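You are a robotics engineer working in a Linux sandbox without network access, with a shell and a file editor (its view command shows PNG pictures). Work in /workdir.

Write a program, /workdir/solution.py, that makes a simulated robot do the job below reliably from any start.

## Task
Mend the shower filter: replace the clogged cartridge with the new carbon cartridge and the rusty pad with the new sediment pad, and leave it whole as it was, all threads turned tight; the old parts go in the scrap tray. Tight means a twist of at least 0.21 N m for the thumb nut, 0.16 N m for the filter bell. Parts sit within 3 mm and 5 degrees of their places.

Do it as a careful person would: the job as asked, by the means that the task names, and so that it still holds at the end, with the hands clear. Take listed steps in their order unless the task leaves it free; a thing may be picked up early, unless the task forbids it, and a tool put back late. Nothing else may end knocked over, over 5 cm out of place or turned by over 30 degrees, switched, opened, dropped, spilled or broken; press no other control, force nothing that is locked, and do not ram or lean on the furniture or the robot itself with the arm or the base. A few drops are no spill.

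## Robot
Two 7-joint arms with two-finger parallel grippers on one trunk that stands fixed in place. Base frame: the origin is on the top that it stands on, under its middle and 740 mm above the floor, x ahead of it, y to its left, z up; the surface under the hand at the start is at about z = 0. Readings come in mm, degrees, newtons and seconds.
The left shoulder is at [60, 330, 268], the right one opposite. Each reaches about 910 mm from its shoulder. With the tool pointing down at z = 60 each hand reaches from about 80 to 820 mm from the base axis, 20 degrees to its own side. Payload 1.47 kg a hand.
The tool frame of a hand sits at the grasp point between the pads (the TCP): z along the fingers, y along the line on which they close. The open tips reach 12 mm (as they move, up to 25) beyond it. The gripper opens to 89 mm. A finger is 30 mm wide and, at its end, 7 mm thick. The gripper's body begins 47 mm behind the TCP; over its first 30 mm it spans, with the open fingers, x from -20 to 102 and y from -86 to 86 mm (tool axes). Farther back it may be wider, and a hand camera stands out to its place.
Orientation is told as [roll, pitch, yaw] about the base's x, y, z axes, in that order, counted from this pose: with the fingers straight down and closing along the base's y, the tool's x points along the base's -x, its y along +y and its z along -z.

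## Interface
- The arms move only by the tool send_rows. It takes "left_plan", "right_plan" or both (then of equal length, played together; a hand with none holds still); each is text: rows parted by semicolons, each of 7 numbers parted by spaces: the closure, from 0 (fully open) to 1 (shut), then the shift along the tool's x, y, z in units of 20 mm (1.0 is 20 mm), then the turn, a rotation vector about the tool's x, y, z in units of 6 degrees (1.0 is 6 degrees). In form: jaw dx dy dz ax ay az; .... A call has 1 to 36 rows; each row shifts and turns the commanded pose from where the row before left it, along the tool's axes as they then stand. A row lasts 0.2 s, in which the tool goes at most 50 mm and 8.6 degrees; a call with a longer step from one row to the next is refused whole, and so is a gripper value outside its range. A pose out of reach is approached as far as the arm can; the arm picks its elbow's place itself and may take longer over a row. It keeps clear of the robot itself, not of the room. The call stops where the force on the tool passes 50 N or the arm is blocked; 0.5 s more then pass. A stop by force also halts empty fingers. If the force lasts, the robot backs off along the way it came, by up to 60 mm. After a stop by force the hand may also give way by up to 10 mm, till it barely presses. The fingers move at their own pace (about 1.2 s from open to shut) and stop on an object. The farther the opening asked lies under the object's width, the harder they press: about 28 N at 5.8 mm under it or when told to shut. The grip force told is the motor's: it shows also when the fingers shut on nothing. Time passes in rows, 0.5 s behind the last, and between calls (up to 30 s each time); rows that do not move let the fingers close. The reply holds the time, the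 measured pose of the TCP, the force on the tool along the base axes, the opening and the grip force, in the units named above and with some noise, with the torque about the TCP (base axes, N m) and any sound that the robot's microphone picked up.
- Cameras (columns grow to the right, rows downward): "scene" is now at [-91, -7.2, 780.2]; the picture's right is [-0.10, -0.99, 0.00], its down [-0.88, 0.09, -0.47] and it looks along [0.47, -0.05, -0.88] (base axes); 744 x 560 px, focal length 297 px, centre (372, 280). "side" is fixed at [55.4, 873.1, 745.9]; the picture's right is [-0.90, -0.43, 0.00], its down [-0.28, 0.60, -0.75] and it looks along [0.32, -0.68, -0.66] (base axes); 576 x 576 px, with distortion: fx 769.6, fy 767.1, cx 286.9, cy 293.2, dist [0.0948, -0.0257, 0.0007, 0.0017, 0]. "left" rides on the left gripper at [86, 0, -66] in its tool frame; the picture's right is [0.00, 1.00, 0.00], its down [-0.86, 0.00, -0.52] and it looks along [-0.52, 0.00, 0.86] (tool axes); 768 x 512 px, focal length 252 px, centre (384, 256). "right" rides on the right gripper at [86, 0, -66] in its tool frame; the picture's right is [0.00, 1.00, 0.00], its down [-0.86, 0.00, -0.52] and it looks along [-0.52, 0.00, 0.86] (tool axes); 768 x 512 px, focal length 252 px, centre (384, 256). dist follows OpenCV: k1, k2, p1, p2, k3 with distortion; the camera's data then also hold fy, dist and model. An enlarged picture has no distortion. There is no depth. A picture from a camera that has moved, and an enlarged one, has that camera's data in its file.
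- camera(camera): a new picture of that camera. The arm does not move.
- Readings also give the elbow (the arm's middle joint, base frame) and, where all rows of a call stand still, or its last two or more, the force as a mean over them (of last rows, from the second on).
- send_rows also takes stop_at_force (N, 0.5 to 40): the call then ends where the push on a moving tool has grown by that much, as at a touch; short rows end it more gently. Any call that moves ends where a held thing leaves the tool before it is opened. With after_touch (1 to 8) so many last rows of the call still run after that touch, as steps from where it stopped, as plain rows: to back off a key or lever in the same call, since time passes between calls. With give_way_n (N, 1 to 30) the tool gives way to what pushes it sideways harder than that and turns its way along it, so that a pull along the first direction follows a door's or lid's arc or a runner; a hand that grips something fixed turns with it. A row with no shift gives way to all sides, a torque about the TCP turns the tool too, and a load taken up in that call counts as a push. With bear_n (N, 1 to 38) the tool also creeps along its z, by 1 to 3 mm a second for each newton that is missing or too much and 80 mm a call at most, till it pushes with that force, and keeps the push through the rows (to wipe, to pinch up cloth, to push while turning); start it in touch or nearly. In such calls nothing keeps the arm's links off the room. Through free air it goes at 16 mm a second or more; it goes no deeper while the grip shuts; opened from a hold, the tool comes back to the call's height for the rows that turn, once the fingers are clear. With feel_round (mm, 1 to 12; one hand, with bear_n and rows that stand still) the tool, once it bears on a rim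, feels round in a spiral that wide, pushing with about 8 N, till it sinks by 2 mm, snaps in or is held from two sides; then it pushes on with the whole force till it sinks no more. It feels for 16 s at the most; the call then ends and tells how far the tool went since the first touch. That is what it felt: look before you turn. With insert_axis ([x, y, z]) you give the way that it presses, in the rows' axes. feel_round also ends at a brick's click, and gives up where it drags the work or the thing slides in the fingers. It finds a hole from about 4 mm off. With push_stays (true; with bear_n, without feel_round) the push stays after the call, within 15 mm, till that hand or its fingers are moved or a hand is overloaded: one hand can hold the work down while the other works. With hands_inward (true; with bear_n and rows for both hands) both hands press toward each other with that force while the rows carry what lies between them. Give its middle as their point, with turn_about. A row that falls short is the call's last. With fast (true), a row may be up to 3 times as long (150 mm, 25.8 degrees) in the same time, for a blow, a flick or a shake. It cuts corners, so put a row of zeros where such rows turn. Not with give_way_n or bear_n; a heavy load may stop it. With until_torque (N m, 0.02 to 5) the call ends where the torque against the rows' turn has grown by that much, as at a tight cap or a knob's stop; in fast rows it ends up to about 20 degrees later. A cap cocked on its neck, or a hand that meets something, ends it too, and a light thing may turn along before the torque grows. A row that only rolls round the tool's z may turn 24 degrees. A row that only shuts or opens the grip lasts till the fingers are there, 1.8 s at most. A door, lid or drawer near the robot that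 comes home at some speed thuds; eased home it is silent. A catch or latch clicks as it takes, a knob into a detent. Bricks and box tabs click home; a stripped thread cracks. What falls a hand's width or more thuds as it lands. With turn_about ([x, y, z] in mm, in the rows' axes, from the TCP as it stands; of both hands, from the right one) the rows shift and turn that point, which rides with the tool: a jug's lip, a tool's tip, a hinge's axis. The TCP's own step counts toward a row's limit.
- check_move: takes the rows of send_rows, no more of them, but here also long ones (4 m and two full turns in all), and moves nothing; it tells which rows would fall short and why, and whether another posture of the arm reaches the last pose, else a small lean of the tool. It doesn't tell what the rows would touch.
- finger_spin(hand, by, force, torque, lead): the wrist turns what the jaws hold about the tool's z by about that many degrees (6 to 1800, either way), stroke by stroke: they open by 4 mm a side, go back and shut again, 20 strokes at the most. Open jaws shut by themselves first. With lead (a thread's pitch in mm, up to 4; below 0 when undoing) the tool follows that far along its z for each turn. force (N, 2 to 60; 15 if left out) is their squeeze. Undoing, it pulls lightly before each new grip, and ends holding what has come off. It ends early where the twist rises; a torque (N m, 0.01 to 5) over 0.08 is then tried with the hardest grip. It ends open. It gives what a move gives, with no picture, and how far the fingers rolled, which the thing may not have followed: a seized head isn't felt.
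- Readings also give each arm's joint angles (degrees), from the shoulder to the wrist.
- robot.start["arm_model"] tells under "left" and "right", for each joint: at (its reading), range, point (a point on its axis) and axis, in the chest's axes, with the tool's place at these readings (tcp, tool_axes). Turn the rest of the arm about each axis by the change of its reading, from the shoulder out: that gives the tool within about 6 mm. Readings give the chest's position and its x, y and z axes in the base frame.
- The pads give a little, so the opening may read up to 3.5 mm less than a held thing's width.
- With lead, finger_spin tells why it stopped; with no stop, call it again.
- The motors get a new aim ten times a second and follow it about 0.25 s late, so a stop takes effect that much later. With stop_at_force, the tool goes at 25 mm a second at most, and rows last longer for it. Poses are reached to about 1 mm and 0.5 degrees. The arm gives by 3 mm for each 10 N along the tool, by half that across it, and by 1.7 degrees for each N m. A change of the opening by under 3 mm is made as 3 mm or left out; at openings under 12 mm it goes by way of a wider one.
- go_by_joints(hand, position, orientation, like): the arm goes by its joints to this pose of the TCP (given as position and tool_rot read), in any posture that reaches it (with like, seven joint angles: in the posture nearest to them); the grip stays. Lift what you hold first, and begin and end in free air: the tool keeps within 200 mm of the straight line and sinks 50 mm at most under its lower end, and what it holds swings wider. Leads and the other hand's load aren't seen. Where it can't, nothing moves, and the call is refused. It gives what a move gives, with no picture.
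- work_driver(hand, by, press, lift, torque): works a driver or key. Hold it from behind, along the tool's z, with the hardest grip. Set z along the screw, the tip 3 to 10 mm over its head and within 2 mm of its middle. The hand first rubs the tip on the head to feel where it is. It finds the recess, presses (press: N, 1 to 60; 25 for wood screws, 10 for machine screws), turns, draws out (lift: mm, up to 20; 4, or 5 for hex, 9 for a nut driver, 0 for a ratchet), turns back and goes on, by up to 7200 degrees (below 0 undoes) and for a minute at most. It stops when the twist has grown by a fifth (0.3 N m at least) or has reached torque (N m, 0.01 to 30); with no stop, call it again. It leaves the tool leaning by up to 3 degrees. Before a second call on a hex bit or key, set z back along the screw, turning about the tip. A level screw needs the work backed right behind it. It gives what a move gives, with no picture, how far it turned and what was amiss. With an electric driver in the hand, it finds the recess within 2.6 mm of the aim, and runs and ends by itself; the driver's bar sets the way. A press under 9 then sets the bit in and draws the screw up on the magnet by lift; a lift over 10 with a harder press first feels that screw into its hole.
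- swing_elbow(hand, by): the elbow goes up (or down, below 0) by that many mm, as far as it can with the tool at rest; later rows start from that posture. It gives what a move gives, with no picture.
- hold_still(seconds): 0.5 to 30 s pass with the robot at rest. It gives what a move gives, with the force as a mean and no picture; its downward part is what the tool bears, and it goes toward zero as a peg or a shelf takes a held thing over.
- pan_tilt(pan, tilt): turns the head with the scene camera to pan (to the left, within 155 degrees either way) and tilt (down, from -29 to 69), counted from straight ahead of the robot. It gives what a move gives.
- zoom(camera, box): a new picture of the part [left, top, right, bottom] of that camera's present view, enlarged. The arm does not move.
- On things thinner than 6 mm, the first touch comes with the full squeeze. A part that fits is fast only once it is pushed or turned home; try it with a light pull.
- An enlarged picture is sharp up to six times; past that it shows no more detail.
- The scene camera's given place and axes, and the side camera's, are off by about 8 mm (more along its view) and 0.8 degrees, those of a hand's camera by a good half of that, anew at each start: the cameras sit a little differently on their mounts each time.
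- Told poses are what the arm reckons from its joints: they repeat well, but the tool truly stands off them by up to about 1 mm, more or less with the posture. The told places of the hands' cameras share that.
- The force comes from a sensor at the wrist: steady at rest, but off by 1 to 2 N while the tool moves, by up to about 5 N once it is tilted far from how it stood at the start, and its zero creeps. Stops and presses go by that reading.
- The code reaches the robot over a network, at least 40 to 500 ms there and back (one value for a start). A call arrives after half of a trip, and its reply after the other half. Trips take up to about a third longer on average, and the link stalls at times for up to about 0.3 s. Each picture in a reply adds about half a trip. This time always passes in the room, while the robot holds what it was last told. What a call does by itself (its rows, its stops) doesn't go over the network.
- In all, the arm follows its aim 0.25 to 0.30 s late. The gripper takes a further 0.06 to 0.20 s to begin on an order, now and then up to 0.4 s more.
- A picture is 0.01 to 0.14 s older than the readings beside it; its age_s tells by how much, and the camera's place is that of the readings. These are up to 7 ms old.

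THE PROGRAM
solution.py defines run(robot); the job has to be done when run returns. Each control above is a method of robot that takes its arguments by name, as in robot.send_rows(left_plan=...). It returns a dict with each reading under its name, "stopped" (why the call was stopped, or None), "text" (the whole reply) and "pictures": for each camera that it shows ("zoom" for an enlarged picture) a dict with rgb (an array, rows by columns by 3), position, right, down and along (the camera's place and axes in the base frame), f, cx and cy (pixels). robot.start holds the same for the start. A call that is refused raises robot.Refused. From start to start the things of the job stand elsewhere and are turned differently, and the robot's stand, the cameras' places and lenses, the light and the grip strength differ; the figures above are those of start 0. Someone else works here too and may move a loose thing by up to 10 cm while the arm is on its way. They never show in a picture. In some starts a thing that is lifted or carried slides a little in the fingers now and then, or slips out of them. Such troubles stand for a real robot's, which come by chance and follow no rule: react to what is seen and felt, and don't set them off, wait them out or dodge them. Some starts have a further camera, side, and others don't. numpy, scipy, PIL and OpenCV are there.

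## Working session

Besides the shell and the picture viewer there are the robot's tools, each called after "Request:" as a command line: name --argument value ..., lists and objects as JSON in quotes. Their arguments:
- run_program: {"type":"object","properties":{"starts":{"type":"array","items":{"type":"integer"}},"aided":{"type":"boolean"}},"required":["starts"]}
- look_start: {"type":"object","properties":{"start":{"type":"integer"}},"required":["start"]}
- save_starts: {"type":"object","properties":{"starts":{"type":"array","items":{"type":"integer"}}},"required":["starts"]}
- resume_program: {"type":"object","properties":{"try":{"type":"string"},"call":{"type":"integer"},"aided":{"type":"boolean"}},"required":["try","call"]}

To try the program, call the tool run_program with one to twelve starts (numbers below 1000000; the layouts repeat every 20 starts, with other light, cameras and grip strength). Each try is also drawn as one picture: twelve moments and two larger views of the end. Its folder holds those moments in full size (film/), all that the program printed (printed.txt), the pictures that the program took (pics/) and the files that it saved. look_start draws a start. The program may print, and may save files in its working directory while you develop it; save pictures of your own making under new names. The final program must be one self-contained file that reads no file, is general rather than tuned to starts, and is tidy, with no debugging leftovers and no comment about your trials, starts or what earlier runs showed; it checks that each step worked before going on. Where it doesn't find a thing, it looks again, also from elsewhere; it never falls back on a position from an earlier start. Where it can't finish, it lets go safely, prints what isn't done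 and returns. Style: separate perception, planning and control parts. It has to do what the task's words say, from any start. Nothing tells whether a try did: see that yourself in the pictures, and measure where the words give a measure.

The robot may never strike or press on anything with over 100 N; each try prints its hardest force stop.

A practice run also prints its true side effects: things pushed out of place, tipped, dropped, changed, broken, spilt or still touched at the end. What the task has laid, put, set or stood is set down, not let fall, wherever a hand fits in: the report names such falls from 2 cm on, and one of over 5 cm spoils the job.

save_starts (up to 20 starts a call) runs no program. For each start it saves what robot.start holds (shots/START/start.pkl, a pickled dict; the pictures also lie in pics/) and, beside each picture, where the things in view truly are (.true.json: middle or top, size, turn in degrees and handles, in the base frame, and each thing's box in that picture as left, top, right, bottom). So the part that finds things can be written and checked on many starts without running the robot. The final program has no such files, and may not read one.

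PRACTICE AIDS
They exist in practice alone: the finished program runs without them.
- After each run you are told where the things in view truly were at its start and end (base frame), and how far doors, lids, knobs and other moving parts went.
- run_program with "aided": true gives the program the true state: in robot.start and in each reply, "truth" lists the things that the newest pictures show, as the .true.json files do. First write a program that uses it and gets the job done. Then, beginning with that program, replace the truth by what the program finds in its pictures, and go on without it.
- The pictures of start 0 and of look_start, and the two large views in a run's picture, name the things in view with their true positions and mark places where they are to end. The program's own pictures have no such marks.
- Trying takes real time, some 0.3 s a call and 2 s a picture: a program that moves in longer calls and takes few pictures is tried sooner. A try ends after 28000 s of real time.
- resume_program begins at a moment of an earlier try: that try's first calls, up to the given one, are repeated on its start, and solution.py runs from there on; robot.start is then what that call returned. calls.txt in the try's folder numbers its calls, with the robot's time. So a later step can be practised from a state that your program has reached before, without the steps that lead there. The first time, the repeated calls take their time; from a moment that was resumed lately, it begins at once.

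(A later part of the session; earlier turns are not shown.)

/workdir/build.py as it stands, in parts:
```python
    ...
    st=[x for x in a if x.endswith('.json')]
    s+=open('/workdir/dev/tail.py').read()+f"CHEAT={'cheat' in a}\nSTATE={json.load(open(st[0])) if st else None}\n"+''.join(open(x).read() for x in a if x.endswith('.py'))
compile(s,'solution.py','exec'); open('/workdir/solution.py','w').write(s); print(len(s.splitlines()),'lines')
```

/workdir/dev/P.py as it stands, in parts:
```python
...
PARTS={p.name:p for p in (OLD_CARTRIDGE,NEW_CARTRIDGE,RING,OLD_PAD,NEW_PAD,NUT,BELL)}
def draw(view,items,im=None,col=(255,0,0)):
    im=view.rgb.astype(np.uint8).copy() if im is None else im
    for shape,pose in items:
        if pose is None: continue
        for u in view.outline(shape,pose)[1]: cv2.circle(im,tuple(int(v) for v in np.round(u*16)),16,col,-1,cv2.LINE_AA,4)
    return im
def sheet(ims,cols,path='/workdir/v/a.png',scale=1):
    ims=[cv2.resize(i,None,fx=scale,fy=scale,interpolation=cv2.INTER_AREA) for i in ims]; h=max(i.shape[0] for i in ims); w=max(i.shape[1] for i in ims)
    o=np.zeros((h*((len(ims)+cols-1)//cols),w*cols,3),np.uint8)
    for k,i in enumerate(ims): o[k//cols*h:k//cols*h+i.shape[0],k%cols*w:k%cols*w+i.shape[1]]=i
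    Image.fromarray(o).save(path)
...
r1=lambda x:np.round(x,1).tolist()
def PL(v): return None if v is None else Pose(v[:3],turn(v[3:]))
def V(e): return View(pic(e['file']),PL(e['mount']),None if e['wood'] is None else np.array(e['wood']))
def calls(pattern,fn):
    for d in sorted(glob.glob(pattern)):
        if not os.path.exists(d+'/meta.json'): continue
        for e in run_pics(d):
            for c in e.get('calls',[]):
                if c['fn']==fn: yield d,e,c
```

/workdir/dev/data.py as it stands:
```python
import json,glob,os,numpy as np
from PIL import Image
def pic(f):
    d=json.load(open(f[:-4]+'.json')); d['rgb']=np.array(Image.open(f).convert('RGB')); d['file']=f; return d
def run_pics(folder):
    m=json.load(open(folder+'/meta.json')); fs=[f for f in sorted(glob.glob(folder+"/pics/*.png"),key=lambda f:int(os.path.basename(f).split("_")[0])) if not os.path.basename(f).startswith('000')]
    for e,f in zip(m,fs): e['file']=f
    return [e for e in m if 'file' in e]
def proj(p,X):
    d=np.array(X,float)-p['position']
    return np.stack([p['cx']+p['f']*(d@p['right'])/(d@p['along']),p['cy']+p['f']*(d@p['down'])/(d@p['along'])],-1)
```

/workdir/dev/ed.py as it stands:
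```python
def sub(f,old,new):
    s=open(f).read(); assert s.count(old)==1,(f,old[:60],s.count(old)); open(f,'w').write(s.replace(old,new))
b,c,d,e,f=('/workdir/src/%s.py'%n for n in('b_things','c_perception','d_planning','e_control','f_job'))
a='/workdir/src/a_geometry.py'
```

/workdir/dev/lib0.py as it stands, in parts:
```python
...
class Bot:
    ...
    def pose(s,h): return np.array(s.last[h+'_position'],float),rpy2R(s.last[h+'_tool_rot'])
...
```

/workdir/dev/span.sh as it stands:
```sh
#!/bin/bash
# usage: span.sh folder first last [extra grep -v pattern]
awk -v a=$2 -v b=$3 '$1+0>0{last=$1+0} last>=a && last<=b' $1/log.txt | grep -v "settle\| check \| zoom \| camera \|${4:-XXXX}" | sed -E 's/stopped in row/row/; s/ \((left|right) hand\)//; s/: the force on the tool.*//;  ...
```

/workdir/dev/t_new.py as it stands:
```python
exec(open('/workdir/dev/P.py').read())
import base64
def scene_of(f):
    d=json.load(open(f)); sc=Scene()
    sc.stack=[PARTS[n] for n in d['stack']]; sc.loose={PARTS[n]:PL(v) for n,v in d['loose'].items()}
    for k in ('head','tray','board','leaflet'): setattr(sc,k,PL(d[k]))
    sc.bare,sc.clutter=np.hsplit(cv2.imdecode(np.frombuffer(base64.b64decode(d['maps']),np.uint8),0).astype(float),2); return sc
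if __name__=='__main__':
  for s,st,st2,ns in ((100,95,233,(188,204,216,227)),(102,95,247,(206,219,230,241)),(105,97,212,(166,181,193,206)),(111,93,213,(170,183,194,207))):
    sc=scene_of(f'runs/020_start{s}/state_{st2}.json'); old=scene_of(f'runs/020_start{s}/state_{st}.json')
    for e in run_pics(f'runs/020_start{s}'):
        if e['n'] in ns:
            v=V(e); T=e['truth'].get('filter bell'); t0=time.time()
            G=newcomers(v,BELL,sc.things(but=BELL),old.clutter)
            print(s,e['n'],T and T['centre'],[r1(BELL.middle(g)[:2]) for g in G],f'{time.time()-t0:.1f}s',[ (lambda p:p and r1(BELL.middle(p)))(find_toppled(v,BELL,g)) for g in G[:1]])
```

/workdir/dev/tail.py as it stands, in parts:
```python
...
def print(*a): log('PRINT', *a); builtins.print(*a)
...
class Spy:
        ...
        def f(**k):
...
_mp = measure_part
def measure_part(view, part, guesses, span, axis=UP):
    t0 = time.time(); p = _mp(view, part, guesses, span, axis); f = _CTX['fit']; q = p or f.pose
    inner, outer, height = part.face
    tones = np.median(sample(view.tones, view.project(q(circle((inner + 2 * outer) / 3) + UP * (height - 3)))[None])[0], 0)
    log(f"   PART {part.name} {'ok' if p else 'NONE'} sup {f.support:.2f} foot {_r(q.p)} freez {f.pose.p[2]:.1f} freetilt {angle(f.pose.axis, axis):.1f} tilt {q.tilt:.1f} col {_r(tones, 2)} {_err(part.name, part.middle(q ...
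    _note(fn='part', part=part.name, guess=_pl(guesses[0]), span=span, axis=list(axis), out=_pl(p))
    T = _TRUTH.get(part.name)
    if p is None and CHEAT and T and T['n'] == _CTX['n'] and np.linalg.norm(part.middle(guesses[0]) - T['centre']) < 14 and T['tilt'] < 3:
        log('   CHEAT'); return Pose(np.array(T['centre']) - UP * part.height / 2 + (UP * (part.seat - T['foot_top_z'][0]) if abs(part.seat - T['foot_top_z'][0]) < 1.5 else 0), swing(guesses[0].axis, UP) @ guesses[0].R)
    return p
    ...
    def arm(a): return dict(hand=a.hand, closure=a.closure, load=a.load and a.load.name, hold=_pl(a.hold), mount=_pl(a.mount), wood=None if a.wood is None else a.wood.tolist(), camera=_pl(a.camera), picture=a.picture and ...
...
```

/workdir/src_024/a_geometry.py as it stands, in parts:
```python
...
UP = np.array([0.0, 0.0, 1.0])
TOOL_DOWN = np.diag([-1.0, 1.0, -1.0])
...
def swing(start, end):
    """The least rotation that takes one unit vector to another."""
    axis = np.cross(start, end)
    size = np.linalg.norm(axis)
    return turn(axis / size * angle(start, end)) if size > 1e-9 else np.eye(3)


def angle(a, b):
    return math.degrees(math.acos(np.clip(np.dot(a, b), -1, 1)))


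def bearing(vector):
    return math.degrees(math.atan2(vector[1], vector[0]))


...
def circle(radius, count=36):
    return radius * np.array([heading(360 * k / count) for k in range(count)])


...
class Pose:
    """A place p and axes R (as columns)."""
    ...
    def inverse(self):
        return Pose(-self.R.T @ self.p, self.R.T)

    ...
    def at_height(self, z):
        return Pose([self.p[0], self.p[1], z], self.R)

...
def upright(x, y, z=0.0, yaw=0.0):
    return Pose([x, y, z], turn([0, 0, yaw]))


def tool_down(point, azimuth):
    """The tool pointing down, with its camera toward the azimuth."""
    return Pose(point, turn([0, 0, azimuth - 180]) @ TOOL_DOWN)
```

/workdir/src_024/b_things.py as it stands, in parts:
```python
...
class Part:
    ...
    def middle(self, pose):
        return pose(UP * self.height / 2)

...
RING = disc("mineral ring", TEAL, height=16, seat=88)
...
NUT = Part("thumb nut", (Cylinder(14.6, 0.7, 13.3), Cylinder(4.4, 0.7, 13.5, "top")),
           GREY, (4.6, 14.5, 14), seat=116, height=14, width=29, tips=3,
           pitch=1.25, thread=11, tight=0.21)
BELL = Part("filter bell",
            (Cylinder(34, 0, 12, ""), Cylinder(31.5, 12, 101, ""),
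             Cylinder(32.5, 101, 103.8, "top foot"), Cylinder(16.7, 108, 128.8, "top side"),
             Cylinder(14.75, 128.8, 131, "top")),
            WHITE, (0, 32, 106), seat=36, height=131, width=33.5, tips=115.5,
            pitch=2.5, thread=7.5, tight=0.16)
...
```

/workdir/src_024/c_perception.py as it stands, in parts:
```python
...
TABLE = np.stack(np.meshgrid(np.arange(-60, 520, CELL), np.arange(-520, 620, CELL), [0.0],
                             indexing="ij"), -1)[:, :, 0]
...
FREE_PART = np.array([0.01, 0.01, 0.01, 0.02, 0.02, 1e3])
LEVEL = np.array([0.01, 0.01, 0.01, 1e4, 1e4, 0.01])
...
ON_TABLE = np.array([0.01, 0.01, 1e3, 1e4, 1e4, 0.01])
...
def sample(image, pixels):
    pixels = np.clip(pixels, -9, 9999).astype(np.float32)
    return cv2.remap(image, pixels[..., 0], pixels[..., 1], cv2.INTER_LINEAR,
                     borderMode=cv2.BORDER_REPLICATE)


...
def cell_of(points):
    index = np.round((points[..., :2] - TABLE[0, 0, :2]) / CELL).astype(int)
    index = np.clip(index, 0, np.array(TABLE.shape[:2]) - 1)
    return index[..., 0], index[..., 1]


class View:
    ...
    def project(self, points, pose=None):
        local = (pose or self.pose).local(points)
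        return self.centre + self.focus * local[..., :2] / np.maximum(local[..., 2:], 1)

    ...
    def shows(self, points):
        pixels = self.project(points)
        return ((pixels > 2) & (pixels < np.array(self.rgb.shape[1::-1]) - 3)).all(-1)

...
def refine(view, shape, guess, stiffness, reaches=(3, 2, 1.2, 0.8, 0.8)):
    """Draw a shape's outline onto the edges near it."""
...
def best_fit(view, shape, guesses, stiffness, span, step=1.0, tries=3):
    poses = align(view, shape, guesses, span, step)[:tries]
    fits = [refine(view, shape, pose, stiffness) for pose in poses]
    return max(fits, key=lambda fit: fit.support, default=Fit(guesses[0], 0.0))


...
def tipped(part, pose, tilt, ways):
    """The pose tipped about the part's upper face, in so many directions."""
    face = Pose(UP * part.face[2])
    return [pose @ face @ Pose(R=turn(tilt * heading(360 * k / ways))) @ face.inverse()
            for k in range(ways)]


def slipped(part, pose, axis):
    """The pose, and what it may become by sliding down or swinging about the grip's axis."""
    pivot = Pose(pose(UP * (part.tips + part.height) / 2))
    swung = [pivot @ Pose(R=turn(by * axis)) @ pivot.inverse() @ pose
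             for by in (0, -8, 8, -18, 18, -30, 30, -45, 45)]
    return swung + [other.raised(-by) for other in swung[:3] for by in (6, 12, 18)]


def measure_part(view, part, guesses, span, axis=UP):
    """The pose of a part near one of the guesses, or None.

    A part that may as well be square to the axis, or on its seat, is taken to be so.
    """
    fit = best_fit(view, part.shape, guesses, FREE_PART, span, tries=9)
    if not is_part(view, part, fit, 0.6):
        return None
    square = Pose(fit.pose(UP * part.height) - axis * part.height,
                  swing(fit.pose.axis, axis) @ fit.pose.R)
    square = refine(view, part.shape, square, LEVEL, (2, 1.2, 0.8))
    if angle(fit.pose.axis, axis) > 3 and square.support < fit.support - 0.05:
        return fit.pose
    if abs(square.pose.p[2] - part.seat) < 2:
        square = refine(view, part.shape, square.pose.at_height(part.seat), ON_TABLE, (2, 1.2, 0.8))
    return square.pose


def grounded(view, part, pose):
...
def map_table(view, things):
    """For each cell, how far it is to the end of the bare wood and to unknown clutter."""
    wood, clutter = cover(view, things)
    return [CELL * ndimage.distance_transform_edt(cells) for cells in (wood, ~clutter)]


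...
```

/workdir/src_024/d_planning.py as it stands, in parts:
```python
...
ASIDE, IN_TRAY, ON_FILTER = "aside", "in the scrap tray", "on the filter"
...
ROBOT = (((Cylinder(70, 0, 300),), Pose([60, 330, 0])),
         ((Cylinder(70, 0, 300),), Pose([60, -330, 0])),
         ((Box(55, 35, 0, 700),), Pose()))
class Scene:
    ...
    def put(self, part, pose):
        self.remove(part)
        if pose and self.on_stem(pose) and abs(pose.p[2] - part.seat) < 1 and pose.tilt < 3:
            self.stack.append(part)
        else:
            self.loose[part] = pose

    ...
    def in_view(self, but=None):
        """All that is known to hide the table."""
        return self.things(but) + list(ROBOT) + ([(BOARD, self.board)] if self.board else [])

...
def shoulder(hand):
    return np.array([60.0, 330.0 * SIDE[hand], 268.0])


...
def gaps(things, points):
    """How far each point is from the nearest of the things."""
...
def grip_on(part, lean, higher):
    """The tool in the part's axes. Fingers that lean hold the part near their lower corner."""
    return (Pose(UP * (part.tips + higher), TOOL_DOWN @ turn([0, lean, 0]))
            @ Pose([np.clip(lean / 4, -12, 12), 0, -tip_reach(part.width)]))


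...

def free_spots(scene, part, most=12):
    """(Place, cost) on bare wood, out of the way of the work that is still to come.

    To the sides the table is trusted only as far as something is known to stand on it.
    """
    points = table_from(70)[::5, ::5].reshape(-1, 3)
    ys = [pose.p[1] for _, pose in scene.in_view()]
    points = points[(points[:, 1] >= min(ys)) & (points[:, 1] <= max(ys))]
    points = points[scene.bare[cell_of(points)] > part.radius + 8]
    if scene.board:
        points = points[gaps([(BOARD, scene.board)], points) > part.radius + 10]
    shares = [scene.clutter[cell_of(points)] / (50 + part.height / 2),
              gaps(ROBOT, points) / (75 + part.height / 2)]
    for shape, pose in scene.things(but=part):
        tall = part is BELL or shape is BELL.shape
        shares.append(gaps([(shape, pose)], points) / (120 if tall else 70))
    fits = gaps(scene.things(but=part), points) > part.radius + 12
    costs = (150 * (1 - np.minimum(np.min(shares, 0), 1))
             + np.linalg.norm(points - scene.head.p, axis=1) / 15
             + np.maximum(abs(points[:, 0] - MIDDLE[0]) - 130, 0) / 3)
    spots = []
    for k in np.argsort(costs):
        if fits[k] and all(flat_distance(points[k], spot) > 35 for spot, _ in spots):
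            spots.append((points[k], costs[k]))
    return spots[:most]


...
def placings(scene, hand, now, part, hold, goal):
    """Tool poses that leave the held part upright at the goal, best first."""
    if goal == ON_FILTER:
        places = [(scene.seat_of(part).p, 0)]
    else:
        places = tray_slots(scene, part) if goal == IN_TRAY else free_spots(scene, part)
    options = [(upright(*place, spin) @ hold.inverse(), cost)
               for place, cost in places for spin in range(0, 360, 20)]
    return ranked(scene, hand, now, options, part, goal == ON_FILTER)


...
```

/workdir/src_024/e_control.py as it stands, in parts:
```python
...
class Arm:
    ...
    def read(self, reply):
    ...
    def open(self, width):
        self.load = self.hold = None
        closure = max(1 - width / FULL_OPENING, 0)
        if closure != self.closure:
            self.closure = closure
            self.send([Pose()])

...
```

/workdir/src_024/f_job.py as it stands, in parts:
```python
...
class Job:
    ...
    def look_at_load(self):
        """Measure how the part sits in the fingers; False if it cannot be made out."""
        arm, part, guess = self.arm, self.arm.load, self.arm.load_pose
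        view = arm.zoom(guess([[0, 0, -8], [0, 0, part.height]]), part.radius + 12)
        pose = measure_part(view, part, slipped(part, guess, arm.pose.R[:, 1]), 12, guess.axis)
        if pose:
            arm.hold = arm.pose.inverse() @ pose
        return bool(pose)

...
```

```bash
cd /workdir && bash dev/span.sh runs/024_start140 384 500 "open\|TRAY\|BOARD\|FINDHEAD\|survey" | cut -c1-165 | head -70; grep "^250 " runs/024_start147/log.txt
```

```text
412 travel/move l p=[138.7,-70.7,182.1] r=[0.0,0.3,105.0] F=[-0.3,0.3,0.0] Tz=-0.01 j7=37 w=46.1/0  
413 travel/move l p=[139.7,-68.4,182.3] r=[0.2,9.5,75.2] F=[0.0,-0.2,0.4] Tz=-0.01 j7=12 w=46.1/0  
414 travel/feel_to l p=[140.2,-69.1,74.6] r=[-0.1,10.3,75.3] F=[0.1,0.3,0.5] Tz=0.0 j7=18 w=46.1/0  
   PART thumb nut ok sup 1.00 foot [139.0,-70.6,0.3] err [1.0,-0.6,0.3] Ttilt 0 Tyaw 172.0
423 feel_to l p=[141.1,-70.6,58.3] r=[-0.1,0.0,75.4] F=[-0.1,0.2,0.3] Tz=-0.01 j7=22 w=46.1/0  [('left hand out of reach, approached as far as the arm
PRINT Trouble: the arm fell short.
424 recover/get_clear/rise/feel_to l p=[140.3,-70.1,175.4] r=[-0.2,0.2,75.5] F=[-0.2,0.2,0.1] Tz=-0.01 j7=18 w=46.1/0  
425 recover/swap_arms/rise/move l p=[139.8,-70.0,399.7] r=[-0.2,0.2,75.5] F=[-0.1,0.5,0.5] Tz=-0.01 j7=-6 w=46.1/0  
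426 recover/swap_arms/go_by_joints l p=[300.2,100.1,399.9] r=[0.0,0.1,136.0] F=[-0.2,0.0,0.3] Tz=-0.01 j7=-1 w=46.1/0  
427 recover/swap_arms/go_by_joints l p=[251.3,598.8,440.7] r=[0.0,0.0,-150.2] F=[-0.1,-0.1,0.2] Tz=-0.01 j7=18 w=46.1/0  
428 recover/swap_arms/go_by_joints r p=[300.0,-100.4,399.8] r=[0.0,-0.1,-136.0] F=[-0.3,0.0,0.1] Tz=0.0 j7=-1 w=88.8/0  
   MOUNT 7 ('[-4.2,0.5,-1.9]', '[0.22,-0.74,-0.01]')
   PART filter bell ok sup 0.91 foot [269.8,377.4,-1.0] err [0.8,-1.6,-1.5] Ttilt 0 Tyaw -73.0
   PART rusty pad ok sup 0.97 foot [283.5,-181.5,4.0] err [-0.5,-1.5,-0.0] Ttilt 0 Tyaw -46.0
   PART clogged cartridge ok sup 0.85 foot [285.1,-112.4,4.7] err [-0.9,-1.4,0.7] Ttilt 0 Tyaw -65.0
   PART thumb nut ok sup 0.99 foot [138.5,-73.1,-5.4] err [0.4,-2.5,-5.5] Ttilt 0 Tyaw 172.0
==== thumb nut -> on the filter (call 484)
488 travel/move r p=[135.8,-69.6,180.7] r=[0.9,-5.6,-90.2] F=[-0.3,0.0,0.5] Tz=0.0 j7=-15 w=46.3/0  
489 travel/feel_to r p=[137.1,-69.5,73.6] r=[0.8,-5.2,-90.1] F=[-0.7,-0.3,0.3] Tz=0.01 j7=-15 w=46.3/0  
   PART thumb nut ok sup 1.00 foot [138.0,-70.9,0.2] err [-0.0,-0.9,0.2] Ttilt 0 Tyaw 172.0
493 feel_to r p=[138.1,-70.1,28.0] r=[-0.1,-0.1,-89.7] F=[-0.8,0.1,0.3] Tz=0.0 j7=-19 w=46.3/0  
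496 grip r p=[138.3,-70.5,28.1] r=[-0.1,0.0,-90.2] F=[-0.5,-0.3,0.3] Tz=0.0 j7=-18 w=29.5/28  
497 rise/move r p=[137.7,-71.8,179.0] r=[-0.1,-0.1,-90.3] F=[-0.8,0.0,0.1] Tz=0.0 j7=-18 w=29.5/28  
499 deliver/carry/travel/move r p=[195.2,-3.6,181.0] r=[-0.1,0.1,-110.0] F=[-0.9,-0.4,0.2] Tz=0.01 j7=-4 w=29.5/28  
250 deliver/release/move t=424.5 l p=[191.5,-263.7,29.2] r=[-0.1,0.3,94.8] F=[-0.7,0.2,0.1] Tz=-0.01 j7=10 w=67.2/0 STOP stopped in row 1 (left hand): the arm was blocked (arm near the robot's body); the commanded pose is now the measured one 
```

```bash
cd /workdir && grep -c heard runs/024_start138/log.txt; grep "heard" runs/024_start138/log.txt | cut -c1-200; grep "PART thumb nut\|HEAD\|MOUNT\|PART filter" runs/024_start140/log.txt | sed -E 's/ col \[[^]]*\]//; s/ Tyaw.*//' | cut -c1-140 | tail -32
```

```text
0
   MOUNT 7 ('[-4.2,0.5,-1.9]', '[0.22,-0.74,-0.01]')
   FINDHEAD ok sup 0.87 p [204.9,22.7,-0.4] yaw 135.8 err [-0.1,-1.3,-0.4] Ttilt 0
   PART filter bell ok sup 0.91 foot [269.8,377.4,-1.0] freez -0.7 freetilt 0.2 tilt 0.0 err [0.8,-1.6,-1.5] Ttilt 0
   PART thumb nut ok sup 0.99 foot [138.5,-73.1,-5.4] freez -5.4 freetilt 5.4 tilt 5.4 err [0.4,-2.5,-5.5] Ttilt 0
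   PART thumb nut ok sup 1.00 foot [138.0,-70.9,0.2] freez 0.1 freetilt 1.6 tilt 0.0 err [-0.0,-0.9,0.2] Ttilt 0
   HEAD ok sup 0.89 p [204.4,22.8,0.0] top [204.3,22.9,128.0] yaw 136.0 tilt 0.06 err [-0.6,-1.2,0.0] Ttilt 0
   PART thumb nut ok sup 0.89 foot [195.0,-5.0,151.6] freez 152.2 freetilt 2.8 tilt 0.0 err [0.0,-1.0,-0.4] Ttilt 0
   PART thumb nut ok sup 0.97 foot [202.3,22.7,117.2] freez 117.2 freetilt 5.0 tilt 5.0 err [-1.1,-1.4,1.2] Ttilt 0
   PART thumb nut ok sup 0.94 foot [203.5,23.0,116.0] freez 116.3 freetilt 4.3 tilt 0.0 err [-0.5,-1.0,-0.0] Ttilt 0
   HEAD ok sup 0.86 p [203.4,22.5,0.1] top [203.3,22.5,128.1] yaw 130.2 tilt 0.04 err [-0.7,-0.5,0.1] Ttilt 0
   PART thumb nut ok sup 0.86 foot [200.6,-7.1,151.6] freez 151.3 freetilt 1.2 tilt 0.5 err [-0.4,-1.1,-0.4] Ttilt 1
   PART thumb nut ok sup 0.97 foot [202.6,22.0,116.6] freez 116.6 freetilt 3.3 tilt 3.3 err [-0.2,-0.3,0.6] Ttilt 0
   PART thumb nut ok sup 0.96 foot [202.5,22.3,116.2] freez 116.2 freetilt 4.0 tilt 4.0 err [-0.3,-0.1,0.2] Ttilt 0
   HEAD ok sup 0.93 p [203.6,22.2,-0.1] top [203.5,22.2,127.9] yaw 134.1 tilt 0.04 err [-0.5,-0.8,-0.1] Ttilt 0
   PART thumb nut ok sup 0.81 foot [203.7,-6.1,152.7] freez 152.7 freetilt 4.7 tilt 4.8 err [-0.4,-0.7,0.7] Ttilt 4
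   PART thumb nut ok sup 0.81 foot [299.4,90.3,154.7] freez 154.7 freetilt 3.1 tilt 3.3 err [-0.2,-1.0,-0.3] Ttilt 1
   PART thumb nut ok sup 0.98 foot [300.1,88.7,-0.1] freez 0.2 freetilt 1.9 tilt 0.0 err [0.1,-0.3,-0.1] Ttilt 0
   FINDHEAD ok sup 0.84 p [203.8,22.4,-0.5] yaw 134.2 err [-0.2,-0.6,-0.5] Ttilt 0
   PART filter bell ok sup 0.91 foot [269.6,377.4,-0.9] freez -0.2 freetilt 0.4 tilt 0.0 err [0.6,-1.6,-1.4] Ttilt 0
   PART thumb nut ok sup 0.96 foot [301.0,88.4,-3.8] freez -3.2 freetilt 0.1 tilt 0.0 err [1.0,-0.6,-3.8] Ttilt 0
   PART thumb nut ok sup 1.00 foot [300.0,88.6,-0.2] freez -0.2 freetilt 2.0 tilt 0.0 err [0.0,-0.4,-0.2] Ttilt 0
   HEAD ok sup 0.86 p [203.1,22.2,0.1] top [203.0,22.2,128.1] yaw 134.3 tilt 0.03 err [-0.9,-0.8,0.1] Ttilt 0
   PART thumb nut ok sup 0.85 foot [199.5,-6.5,151.5] freez 151.9 freetilt 2.1 tilt 0.0 err [-0.5,-1.5,-0.5] Ttilt 0
   PART thumb nut ok sup 0.95 foot [202.9,22.2,116.0] freez 115.6 freetilt 1.7 tilt 0.0 err [-0.1,-0.8,-0.0] Ttilt 0
   PART filter bell ok sup 0.89 foot [268.9,378.6,-0.9] freez -0.7 freetilt 0.3 tilt 0.0 err [-0.1,-0.4,-1.4] Ttilt 0
   PART filter bell ok sup 0.83 foot [269.1,339.3,155.8] freez 155.7 freetilt 0.5 tilt 0.0 err [-0.9,-0.7,-1.7] Ttilt 0
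   PART filter bell ok sup 0.88 foot [270.5,340.6,-0.7] freez -0.7 freetilt 0.1 tilt 0.0 err [-0.5,-0.4,-1.2] Ttilt 0
   PART filter bell ok sup 0.91 foot [270.4,340.4,-0.7] freez -0.6 freetilt 0.4 tilt 0.0 err [-0.6,-0.6,-1.2] Ttilt 0
   HEAD ok sup 0.87 p [203.0,21.8,0.1] top [203.2,22.0,128.1] yaw 126.3 tilt 0.10 err [0.1,-1.1,0.1] Ttilt 0
   PART filter bell ok sup 0.85 foot [168.5,-13.6,150.9] freez 150.8 freetilt 0.7 tilt 0.1 err [-0.4,-0.7,-0.6] Ttilt 0
   PART filter bell ok sup 0.91 foot [203.4,20.7,36.0] freez 35.9 freetilt 0.4 tilt 0.0 err [0.4,-0.3,-0.5] Ttilt 0
   FINDHEAD ok sup 0.83 p [203.6,20.2,0.7] yaw 122.0 err [0.6,-0.8,0.7] Ttilt 0
```

View /workdir/runs/024_start138/film.png

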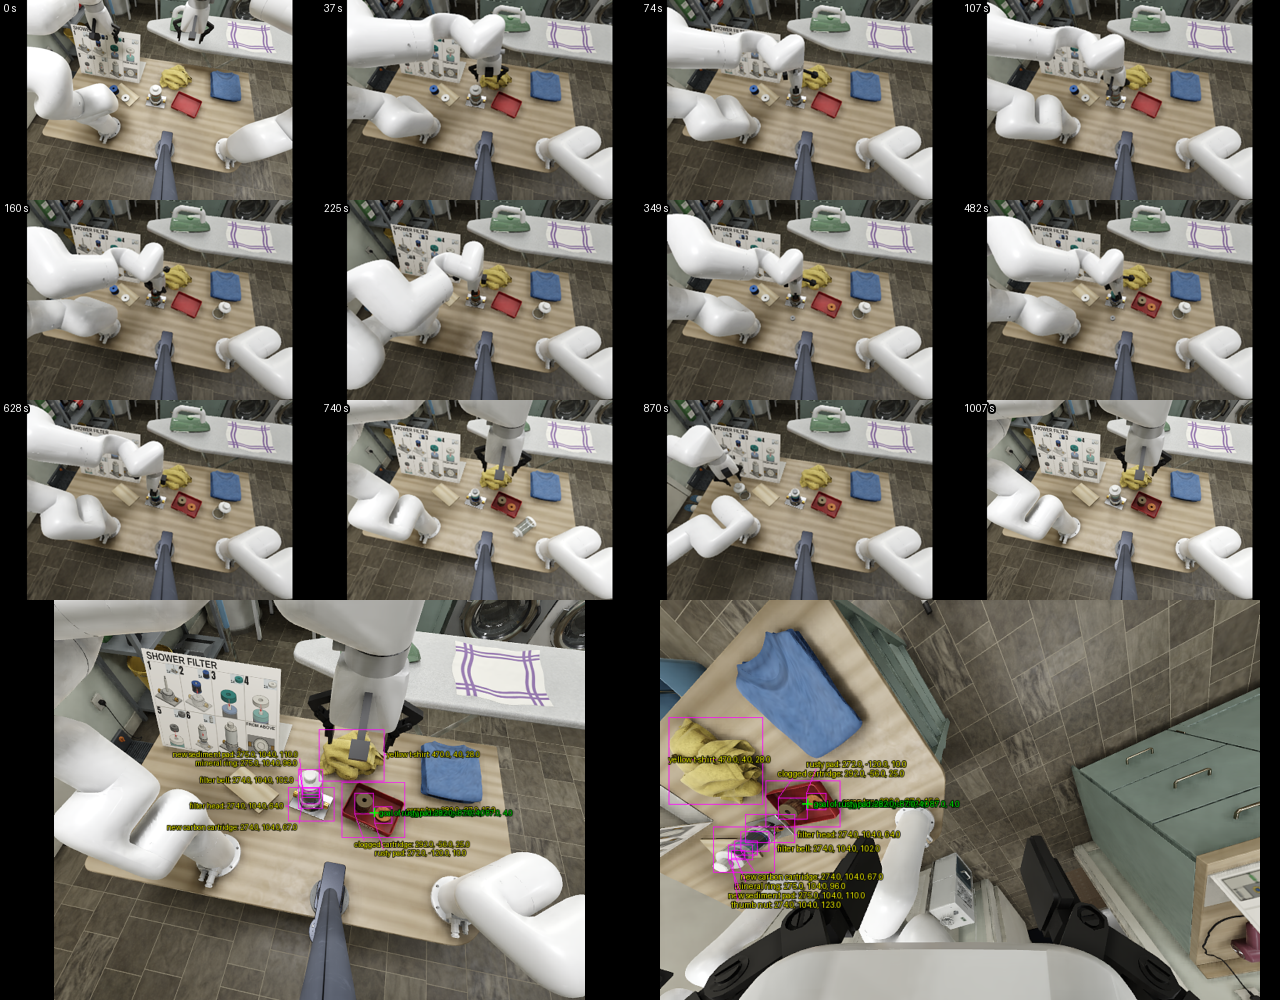

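```bash
cd /workdir && cat > /tmp/t.py <<'E'
exec(open('/workdir/dev/P.py').read())
ims=[]
for d,e,c in calls('runs/024_start140','part'):
    if c['part']=='thumb nut' and c['guess'][2]>110 and c['guess'][2]<125:
        v=V(e); g=PL(c['guess']); level=upright(*NUT.middle(g)[:2],g.p[2],g.yaw)
        fit=best_fit(v,NUT.shape,[g]+tipped(NUT,level,14,8),FREE_PART,16,tries=9)
        sq=Pose(fit.pose(UP*14)-UP*14,swing(fit.pose.axis,UP)@fit.pose.R); sq=refine(v,NUT.shape,sq,LEVEL,(2,1.2,.8))
        st=refine(v,NUT.shape,sq.pose.at_height(116),ON_TABLE,(2,1.2,.8))
        print(e['n'],e['hand'],f'free {fit.support:.2f} tilt {fit.pose.tilt:.1f} z {fit.pose.p[2]:.1f} | square {sq.support:.2f} z {sq.pose.p[2]:.1f} | seat {st.support:.2f}')
        u=v.project(NUT.middle(fit.pose)).astype(int); im=draw(v,[(NUT.shape,fit.pose)]); im=draw(v,[(NUT.shape,st.pose)],im,(0,255,0))
        for I in (v.rgb.astype(np.uint8),im): ims.append(I[max(u[1]-130,0):u[1]+130,max(u[0]-130,0):u[0]+130])
sheet(ims,6)
E
python /tmp/t.py
```

```text
115 left free 1.00 tilt 0.3 z 116.4 | square 0.99 z 116.3 | seat 0.99
608 right free 0.97 tilt 5.0 z 117.2 | square 0.86 z 115.2 | seat 0.87
612 right free 0.94 tilt 4.3 z 116.3 | square 0.90 z 115.7 | seat 0.93
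780 right free 0.97 tilt 3.3 z 116.6 | square 0.90 z 116.1 | seat 0.94
785 right free 0.96 tilt 4.0 z 116.2 | square 0.83 z 115.6 | seat 0.85
991 right free 0.95 tilt 1.7 z 115.6 | square 0.94 z 115.8 | seat 0.94
```

View /workdir/v/a.png

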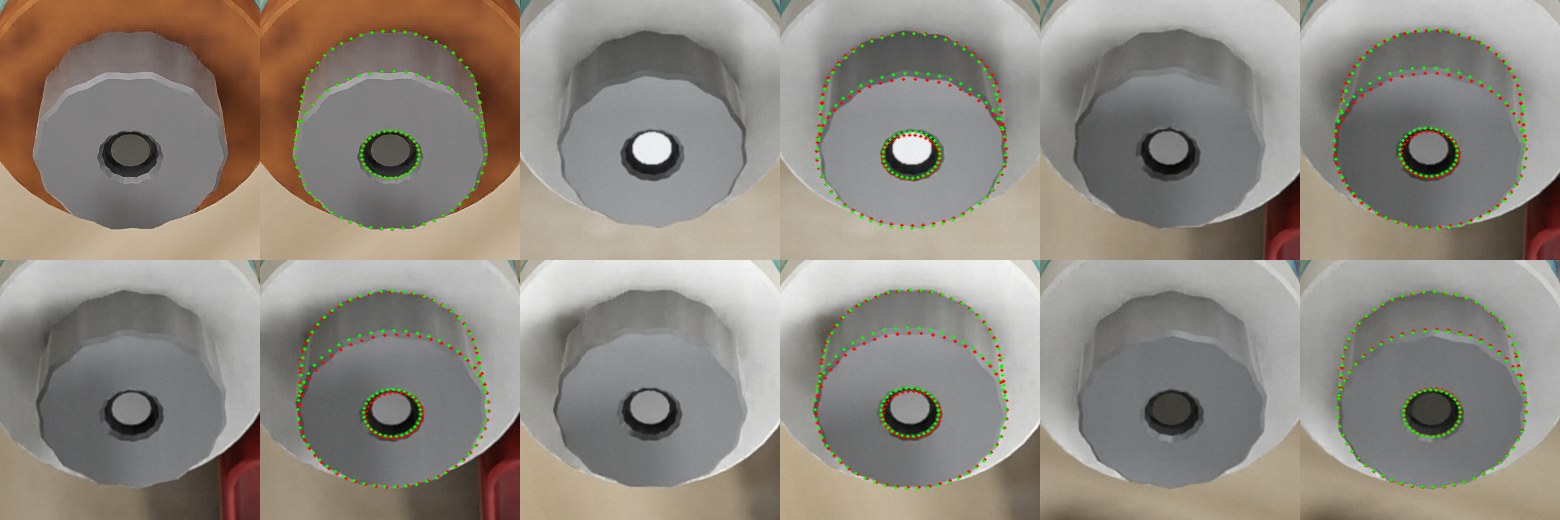

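```bash
cd /workdir && grep "PART thumb nut" runs/024_start137/log.txt | sed -E 's/ freez.*col \[[^]]*\]//' | cut -c1-110; grep " check " runs/024_start137/log.txt | sed -n '1,400p' | awk '$1>381 && $1<430' | cut -c1-170 | awk 'NR%12==1'; grep "^423 " runs/024_start140/log.txt | cut -c130-; cat dev/t_part3.py
```

```text
   PART thumb nut ok sup 1.00 foot [178.9,6.8,116.0] err [0.9,-0.2,-0.0] Ttilt 0 Tyaw -116.0 0.3s
   PART thumb nut ok sup 0.91 foot [110.9,118.9,151.0] err [0.9,-0.1,-0.0] Ttilt 0 Tyaw 43.0 0.3s
   PART thumb nut ok sup 1.00 foot [111.1,119.3,-0.1] err [1.1,0.3,-0.1] Ttilt 0 Tyaw 43.0 0.3s
   PART thumb nut ok sup 0.99 foot [110.7,121.4,-5.2] err [0.7,2.4,-5.2] Ttilt 0 Tyaw 43.0 0.3s
   PART thumb nut ok sup 1.00 foot [110.1,120.1,-0.0] err [0.1,1.1,-0.0] Ttilt 0 Tyaw 43.0 0.3s
   PART thumb nut ok sup 0.82 foot [175.5,-21.0,152.5] err [-0.4,-0.0,-0.5] Ttilt 0 Tyaw 23.0 0.3s
   PART thumb nut ok sup 0.97 foot [178.5,9.3,116.0] err [0.5,0.3,-0.0] Ttilt 0 Tyaw 69.0 0.3s
382 check fetch/choose/can_follow/reaches row 3, 4 (row 3: joint 1, 2 at its end (1 is at the shoulder); short by 48.0 mm and 0.0 degrees; another postu
394 check fetch/choose/can_follow/reaches row 3, 4 (row 3: joint 1, 2 at its end (1 is at the shoulder); short by 46.0 mm and 0.0 degrees; another postu
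406 check fetch/choose/can_follow/reaches row 4, 5 (row 4: joint 1, 2 at its end (1 is at the shoulder); short by 46.0 mm and 0.0 degrees; another postu
418 check fetch/choose/can_follow/reaches row 3, 4 (row 3: joint 1, 2 at its end (1 is at the shoulder); short by 35.0 mm and 0.0 degrees; another postu
reach, approached as far as the arm can', 'row 4 (row 4: joint 1 at its end (1 is at the shoulder); short by 5.0 mm and 0.0')]
exec(open('/workdir/dev/P.py').read())
from multiprocessing import Pool
def one(a):
    d,e,c=a; part=PARTS[c['part']]; T=e['truth'].get(part.name); v=V(e); g=PL(c['guess']); axis=np.array(c['axis']); t0=time.time()
    if 'look_at_load' in e['tag']:
        if MODE!='load': return None
        R=Rotation.from_euler('xyz',e['r'],degrees=True).as_matrix()@TOOL_DOWN; p=measure_part(v,part,slipped(part,g,R[:,1]),12,axis)
        if not T: return None
        err=None if p is None else part.middle(p)-T['centre']
        return f"{d[-7:]} {e['n']} {part.name} {None if p is None else (r1(err),round(p.tilt-T['tilt'],1))}" if p is None or math.hypot(*err[:2])>1.6 or abs(err[2])>2 or abs(p.tilt-T['tilt'])>2.5 else ''
    if MODE!='top' or c['out'] is not None: return None
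    f=best_fit(v,part.shape,toppled(v,part,g),FREE_PART,24,2.0,tries=9)
    err=None if not T else part.middle(f.pose)-T['centre']
    return f"{d[-7:]} {e['n']} {part.name} sup {f.support:.2f} col {has_colour(v,part,f.pose)} low {part.lowest(f.pose):.0f} tilt {f.pose.tilt:.0f} T {T and (r1(err),T['tilt'])} {time.time()-t0:.1f}s" if f.support>0.5 else ''
MODE=sys.argv[1]
L=[x for pat in sys.argv[2:] for x in calls(pat,'part')]
cv2.setNumThreads(1)
with Pool(2) as P_: R=[r for r in P_.map(one,L,chunksize=4) if r is not None]
print(len(R)); print('\n'.join(r for r in R if r))
```

```bash
cd /workdir && cat > dev/t_all.py <<'E'
# replay every logged measure_part call that has truth; list wrong ones
exec(open('/workdir/dev/P.py').read())
from multiprocessing import Pool
def one(a):
    d,e,c=a; part=PARTS[c['part']]; T=e['truth'].get(part.name)
    if not T or 'search' in e['tag'] or os.environ.get('P','') not in part.name: return None
    v=V(e); g=PL(c['guess']); axis=np.array(c['axis'])
    if np.linalg.norm(part.middle(g)-T['centre'])>20: return None
    if 'look_at_load' in e['tag']:
        R=Rotation.from_euler('xyz',e['r'],degrees=True).as_matrix()@TOOL_DOWN; p=measure_part(v,part,slipped(part,g,R[:,1]),12,axis)
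    else: p=measure_part(v,part,[g]+tipped(part,upright(*part.middle(g)[:2],g.p[2],g.yaw),14,8),16)
    if T['tilt']>80: return None
    err=None if p is None else part.middle(p)-T['centre']
    return f"{d[-12:]} {e['n']} {e['tag'][-22:]} {part.name} {None if p is None else (r1(err),round(p.tilt,1))} T{T['tilt']}" if p is None or math.hypot(*err[:2])>2.2 or abs(err[2])>2 or abs(p.tilt-min(T['tilt'],180-T['tilt']))>2.5 else ''
L=[x for pat in sys.argv[1:] for x in calls(pat,'part')]
cv2.setNumThreads(1)
with Pool(2) as P_: R=[r for r in P_.map(one,L,chunksize=4) if r is not None]
print(len(R)); print('\n'.join(r for r in R if r))
E
cat > /tmp/e.py <<'E'
exec(open('/workdir/dev/ed.py').read())
sub(c,'''    if angle(fit.pose.axis, axis) > 3 and square.support < fit.support - 0.05:
        return fit.pose
    if abs(square.pose.p[2] - part.seat) < 2:
        square = refine(view, part.shape, square.pose.at_height(part.seat), ON_TABLE, (2, 1.2, 0.8))
    return square.pose
''','''    if abs(square.pose.p[2] - part.seat) < 2:
        square = refine(view, part.shape, square.pose.at_height(part.seat), ON_TABLE, (2, 1.2, 0.8))
    askew = part.radius * math.radians(angle(fit.pose.axis, axis)) > 1.6
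    return fit.pose if askew and square.support < fit.support - 0.05 else square.pose
''')
sub(d,'''    shares = [scene.clutter[cell_of(points)] / (50 + part.height / 2),
              gaps(ROBOT, points) / (75 + part.height / 2)]
''','''    shares = [scene.clutter[cell_of(points)] / (50 + part.height / 2), gaps(ROBOT, points) / 140]
''')
E
python /tmp/e.py; time python dev/t_all.py 'runs/024_start1*' 'runs/018_start1*' | cut -c1-130
```

```text
698
024_start140 858 arry/look_at_load/zoom thumb nut ([0.1, -3.9, -2.3], 0.1) T4
024_start147 542 arry/look_at_load/zoom thumb nut ([0.8, 0.2, -0.7], 0.0) T5
018_start131 116 arry/look_at_load/zoom filter bell ([0.8, -2.4, -1.1], 0.5) T3
real	1m52.265s
user	3m34.433s
sys	0m7.100s
```

```bash
cd /workdir && cat > /tmp/e.py <<'E'
exec(open('/workdir/dev/ed.py').read())
sub(c,'''    askew = part.radius * math.radians(angle(fit.pose.axis, axis)) > 1.6
    return fit.pose if askew and square.support < fit.support - 0.05 else square.pose
''','''    askew = angle(fit.pose.axis, axis) > least_tilt and square.support < fit.support - 0.05
    return fit.pose if askew else square.pose
''')
sub(c,'def measure_part(view, part, guesses, span, axis=UP):','def measure_part(view, part, guesses, span, axis=UP, least_tilt=7):')
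sub(f,'''        pose = measure_part(view, part, slipped(part, guess, arm.pose.R[:, 1]), 12, guess.axis)
''','''        guesses = slipped(part, guess, arm.pose.R[:, 1])
        pose = measure_part(view, part, guesses, 12, guess.axis, least_tilt=3)
''')
t='/workdir/dev/tail.py'
sub(t,'def measure_part(view, part, guesses, span, axis=UP):','def measure_part(view, part, guesses, span, axis=UP, **kw):')
sub(t,'_mp(view, part, guesses, span, axis)','_mp(view, part, guesses, span, axis, **kw)')
sub('/workdir/dev/t_all.py','12,axis)','12,axis,3)')
E
python /tmp/e.py; python dev/t_all.py 'runs/024_start1*' 'runs/018_start1*' 'runs/014_start1*' | cut -c1-130
cat > dev/v_spots.py <<'E'
__name__='x'
exec(open('/workdir/dev/t_new.py').read())
ims=[]
for d in sorted(glob.glob('runs/01[3478]_start1*'))[:20]:
    E=[e for e in run_pics(d) if e['tag'].endswith('begin/survey/look')]
    st=sorted(glob.glob(d+'/state_*.json'),key=lambda f:int(f.split('_')[-1][:-5]))
    if not E or not st: continue
    sc=scene_of(st[0]); v=V(E[0]); sc.bare,sc.clutter=map_table(v,sc.in_view())
    im=sample(v.rgb,v.project(TABLE)).astype(np.uint8)*v.shows(TABLE)[...,None].astype(np.uint8)
    cv2.putText(im,d[-3:],(5,30),0,1,(255,255,0),2)
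    for part,col in ((BELL,(255,0,0)),(NUT,(0,255,0)),(RING,(0,255,255))):
        now=tool_down(sc.head.p+UP*200,bearing(sc.head.p-shoulder('left'))); hold=grip_on(part,0,0).inverse()
        T=placings(sc,'left',now,part,hold,ASIDE); p=(T[0]@hold).p; sc.put(part,Pose(p)); i,j=cell_of(p); cv2.circle(im,(int(j),int(i)),int(part.radius/2),col,3)
    ims.append(im)
sheet(ims,4,scale=0.6)
E
python dev/v_spots.py
```

```text
1064
018_start131 116 arry/look_at_load/zoom filter bell ([0.8, -2.4, -1.1], 0.5) T3
```

View /workdir/v/a.png

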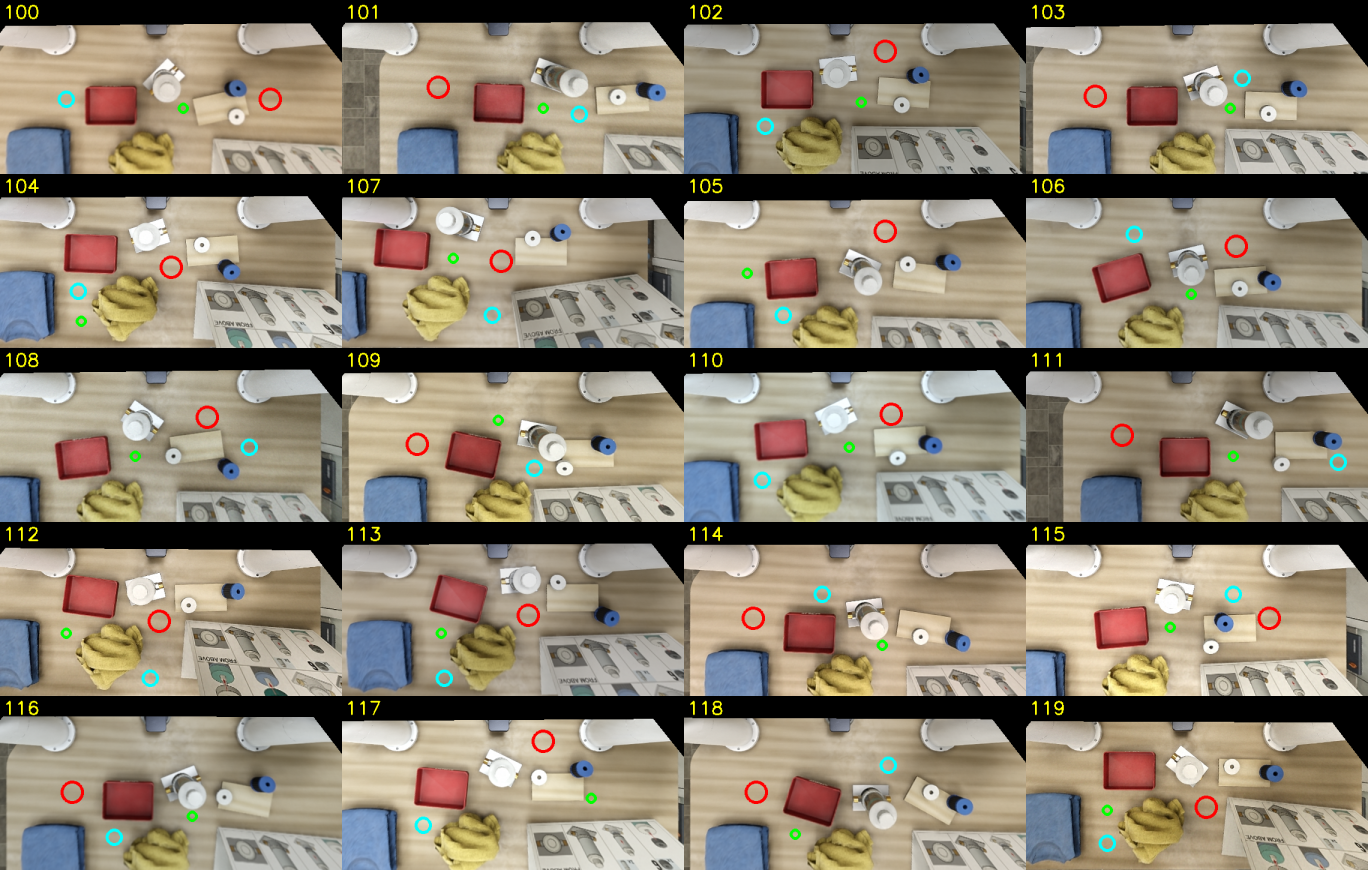

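```bash
cd /workdir && cat > /tmp/e.py <<'E'
exec(open('/workdir/dev/ed.py').read())
sub(d,'''    shares = [scene.clutter[cell_of(points)] / (50 + part.height / 2), gaps(ROBOT, points) / 140]
''','''    shares = [scene.clutter[cell_of(points)] / (50 + part.height / 2),
              gaps(ROBOT, points) / (100 + part.height / 3)]
''')
sub(d,'''def free_spots(scene, part, most=12):
    """(Place, cost) on bare wood, out of the way of the work that is still to come.
''','''def free_spots(scene, hand, part, most=12):
    """(Place, cost) on bare wood, in easy reach and out of the way of the work still to come.
''')
sub(d,'''    costs = (150 * (1 - np.minimum(np.min(shares, 0), 1))
''','''    reach = np.linalg.norm((points - shoulder(hand))[:, :2], axis=1)
    costs = (150 * (1 - np.minimum(np.min(shares, 0), 1))
             + np.maximum(abs(reach - 440) - 180, 0) / 2
''')
sub(d,'free_spots(scene, part)\n','free_spots(scene, hand, part)\n')
E
python /tmp/e.py; python dev/v_spots.py
```

```text
(no output)
```

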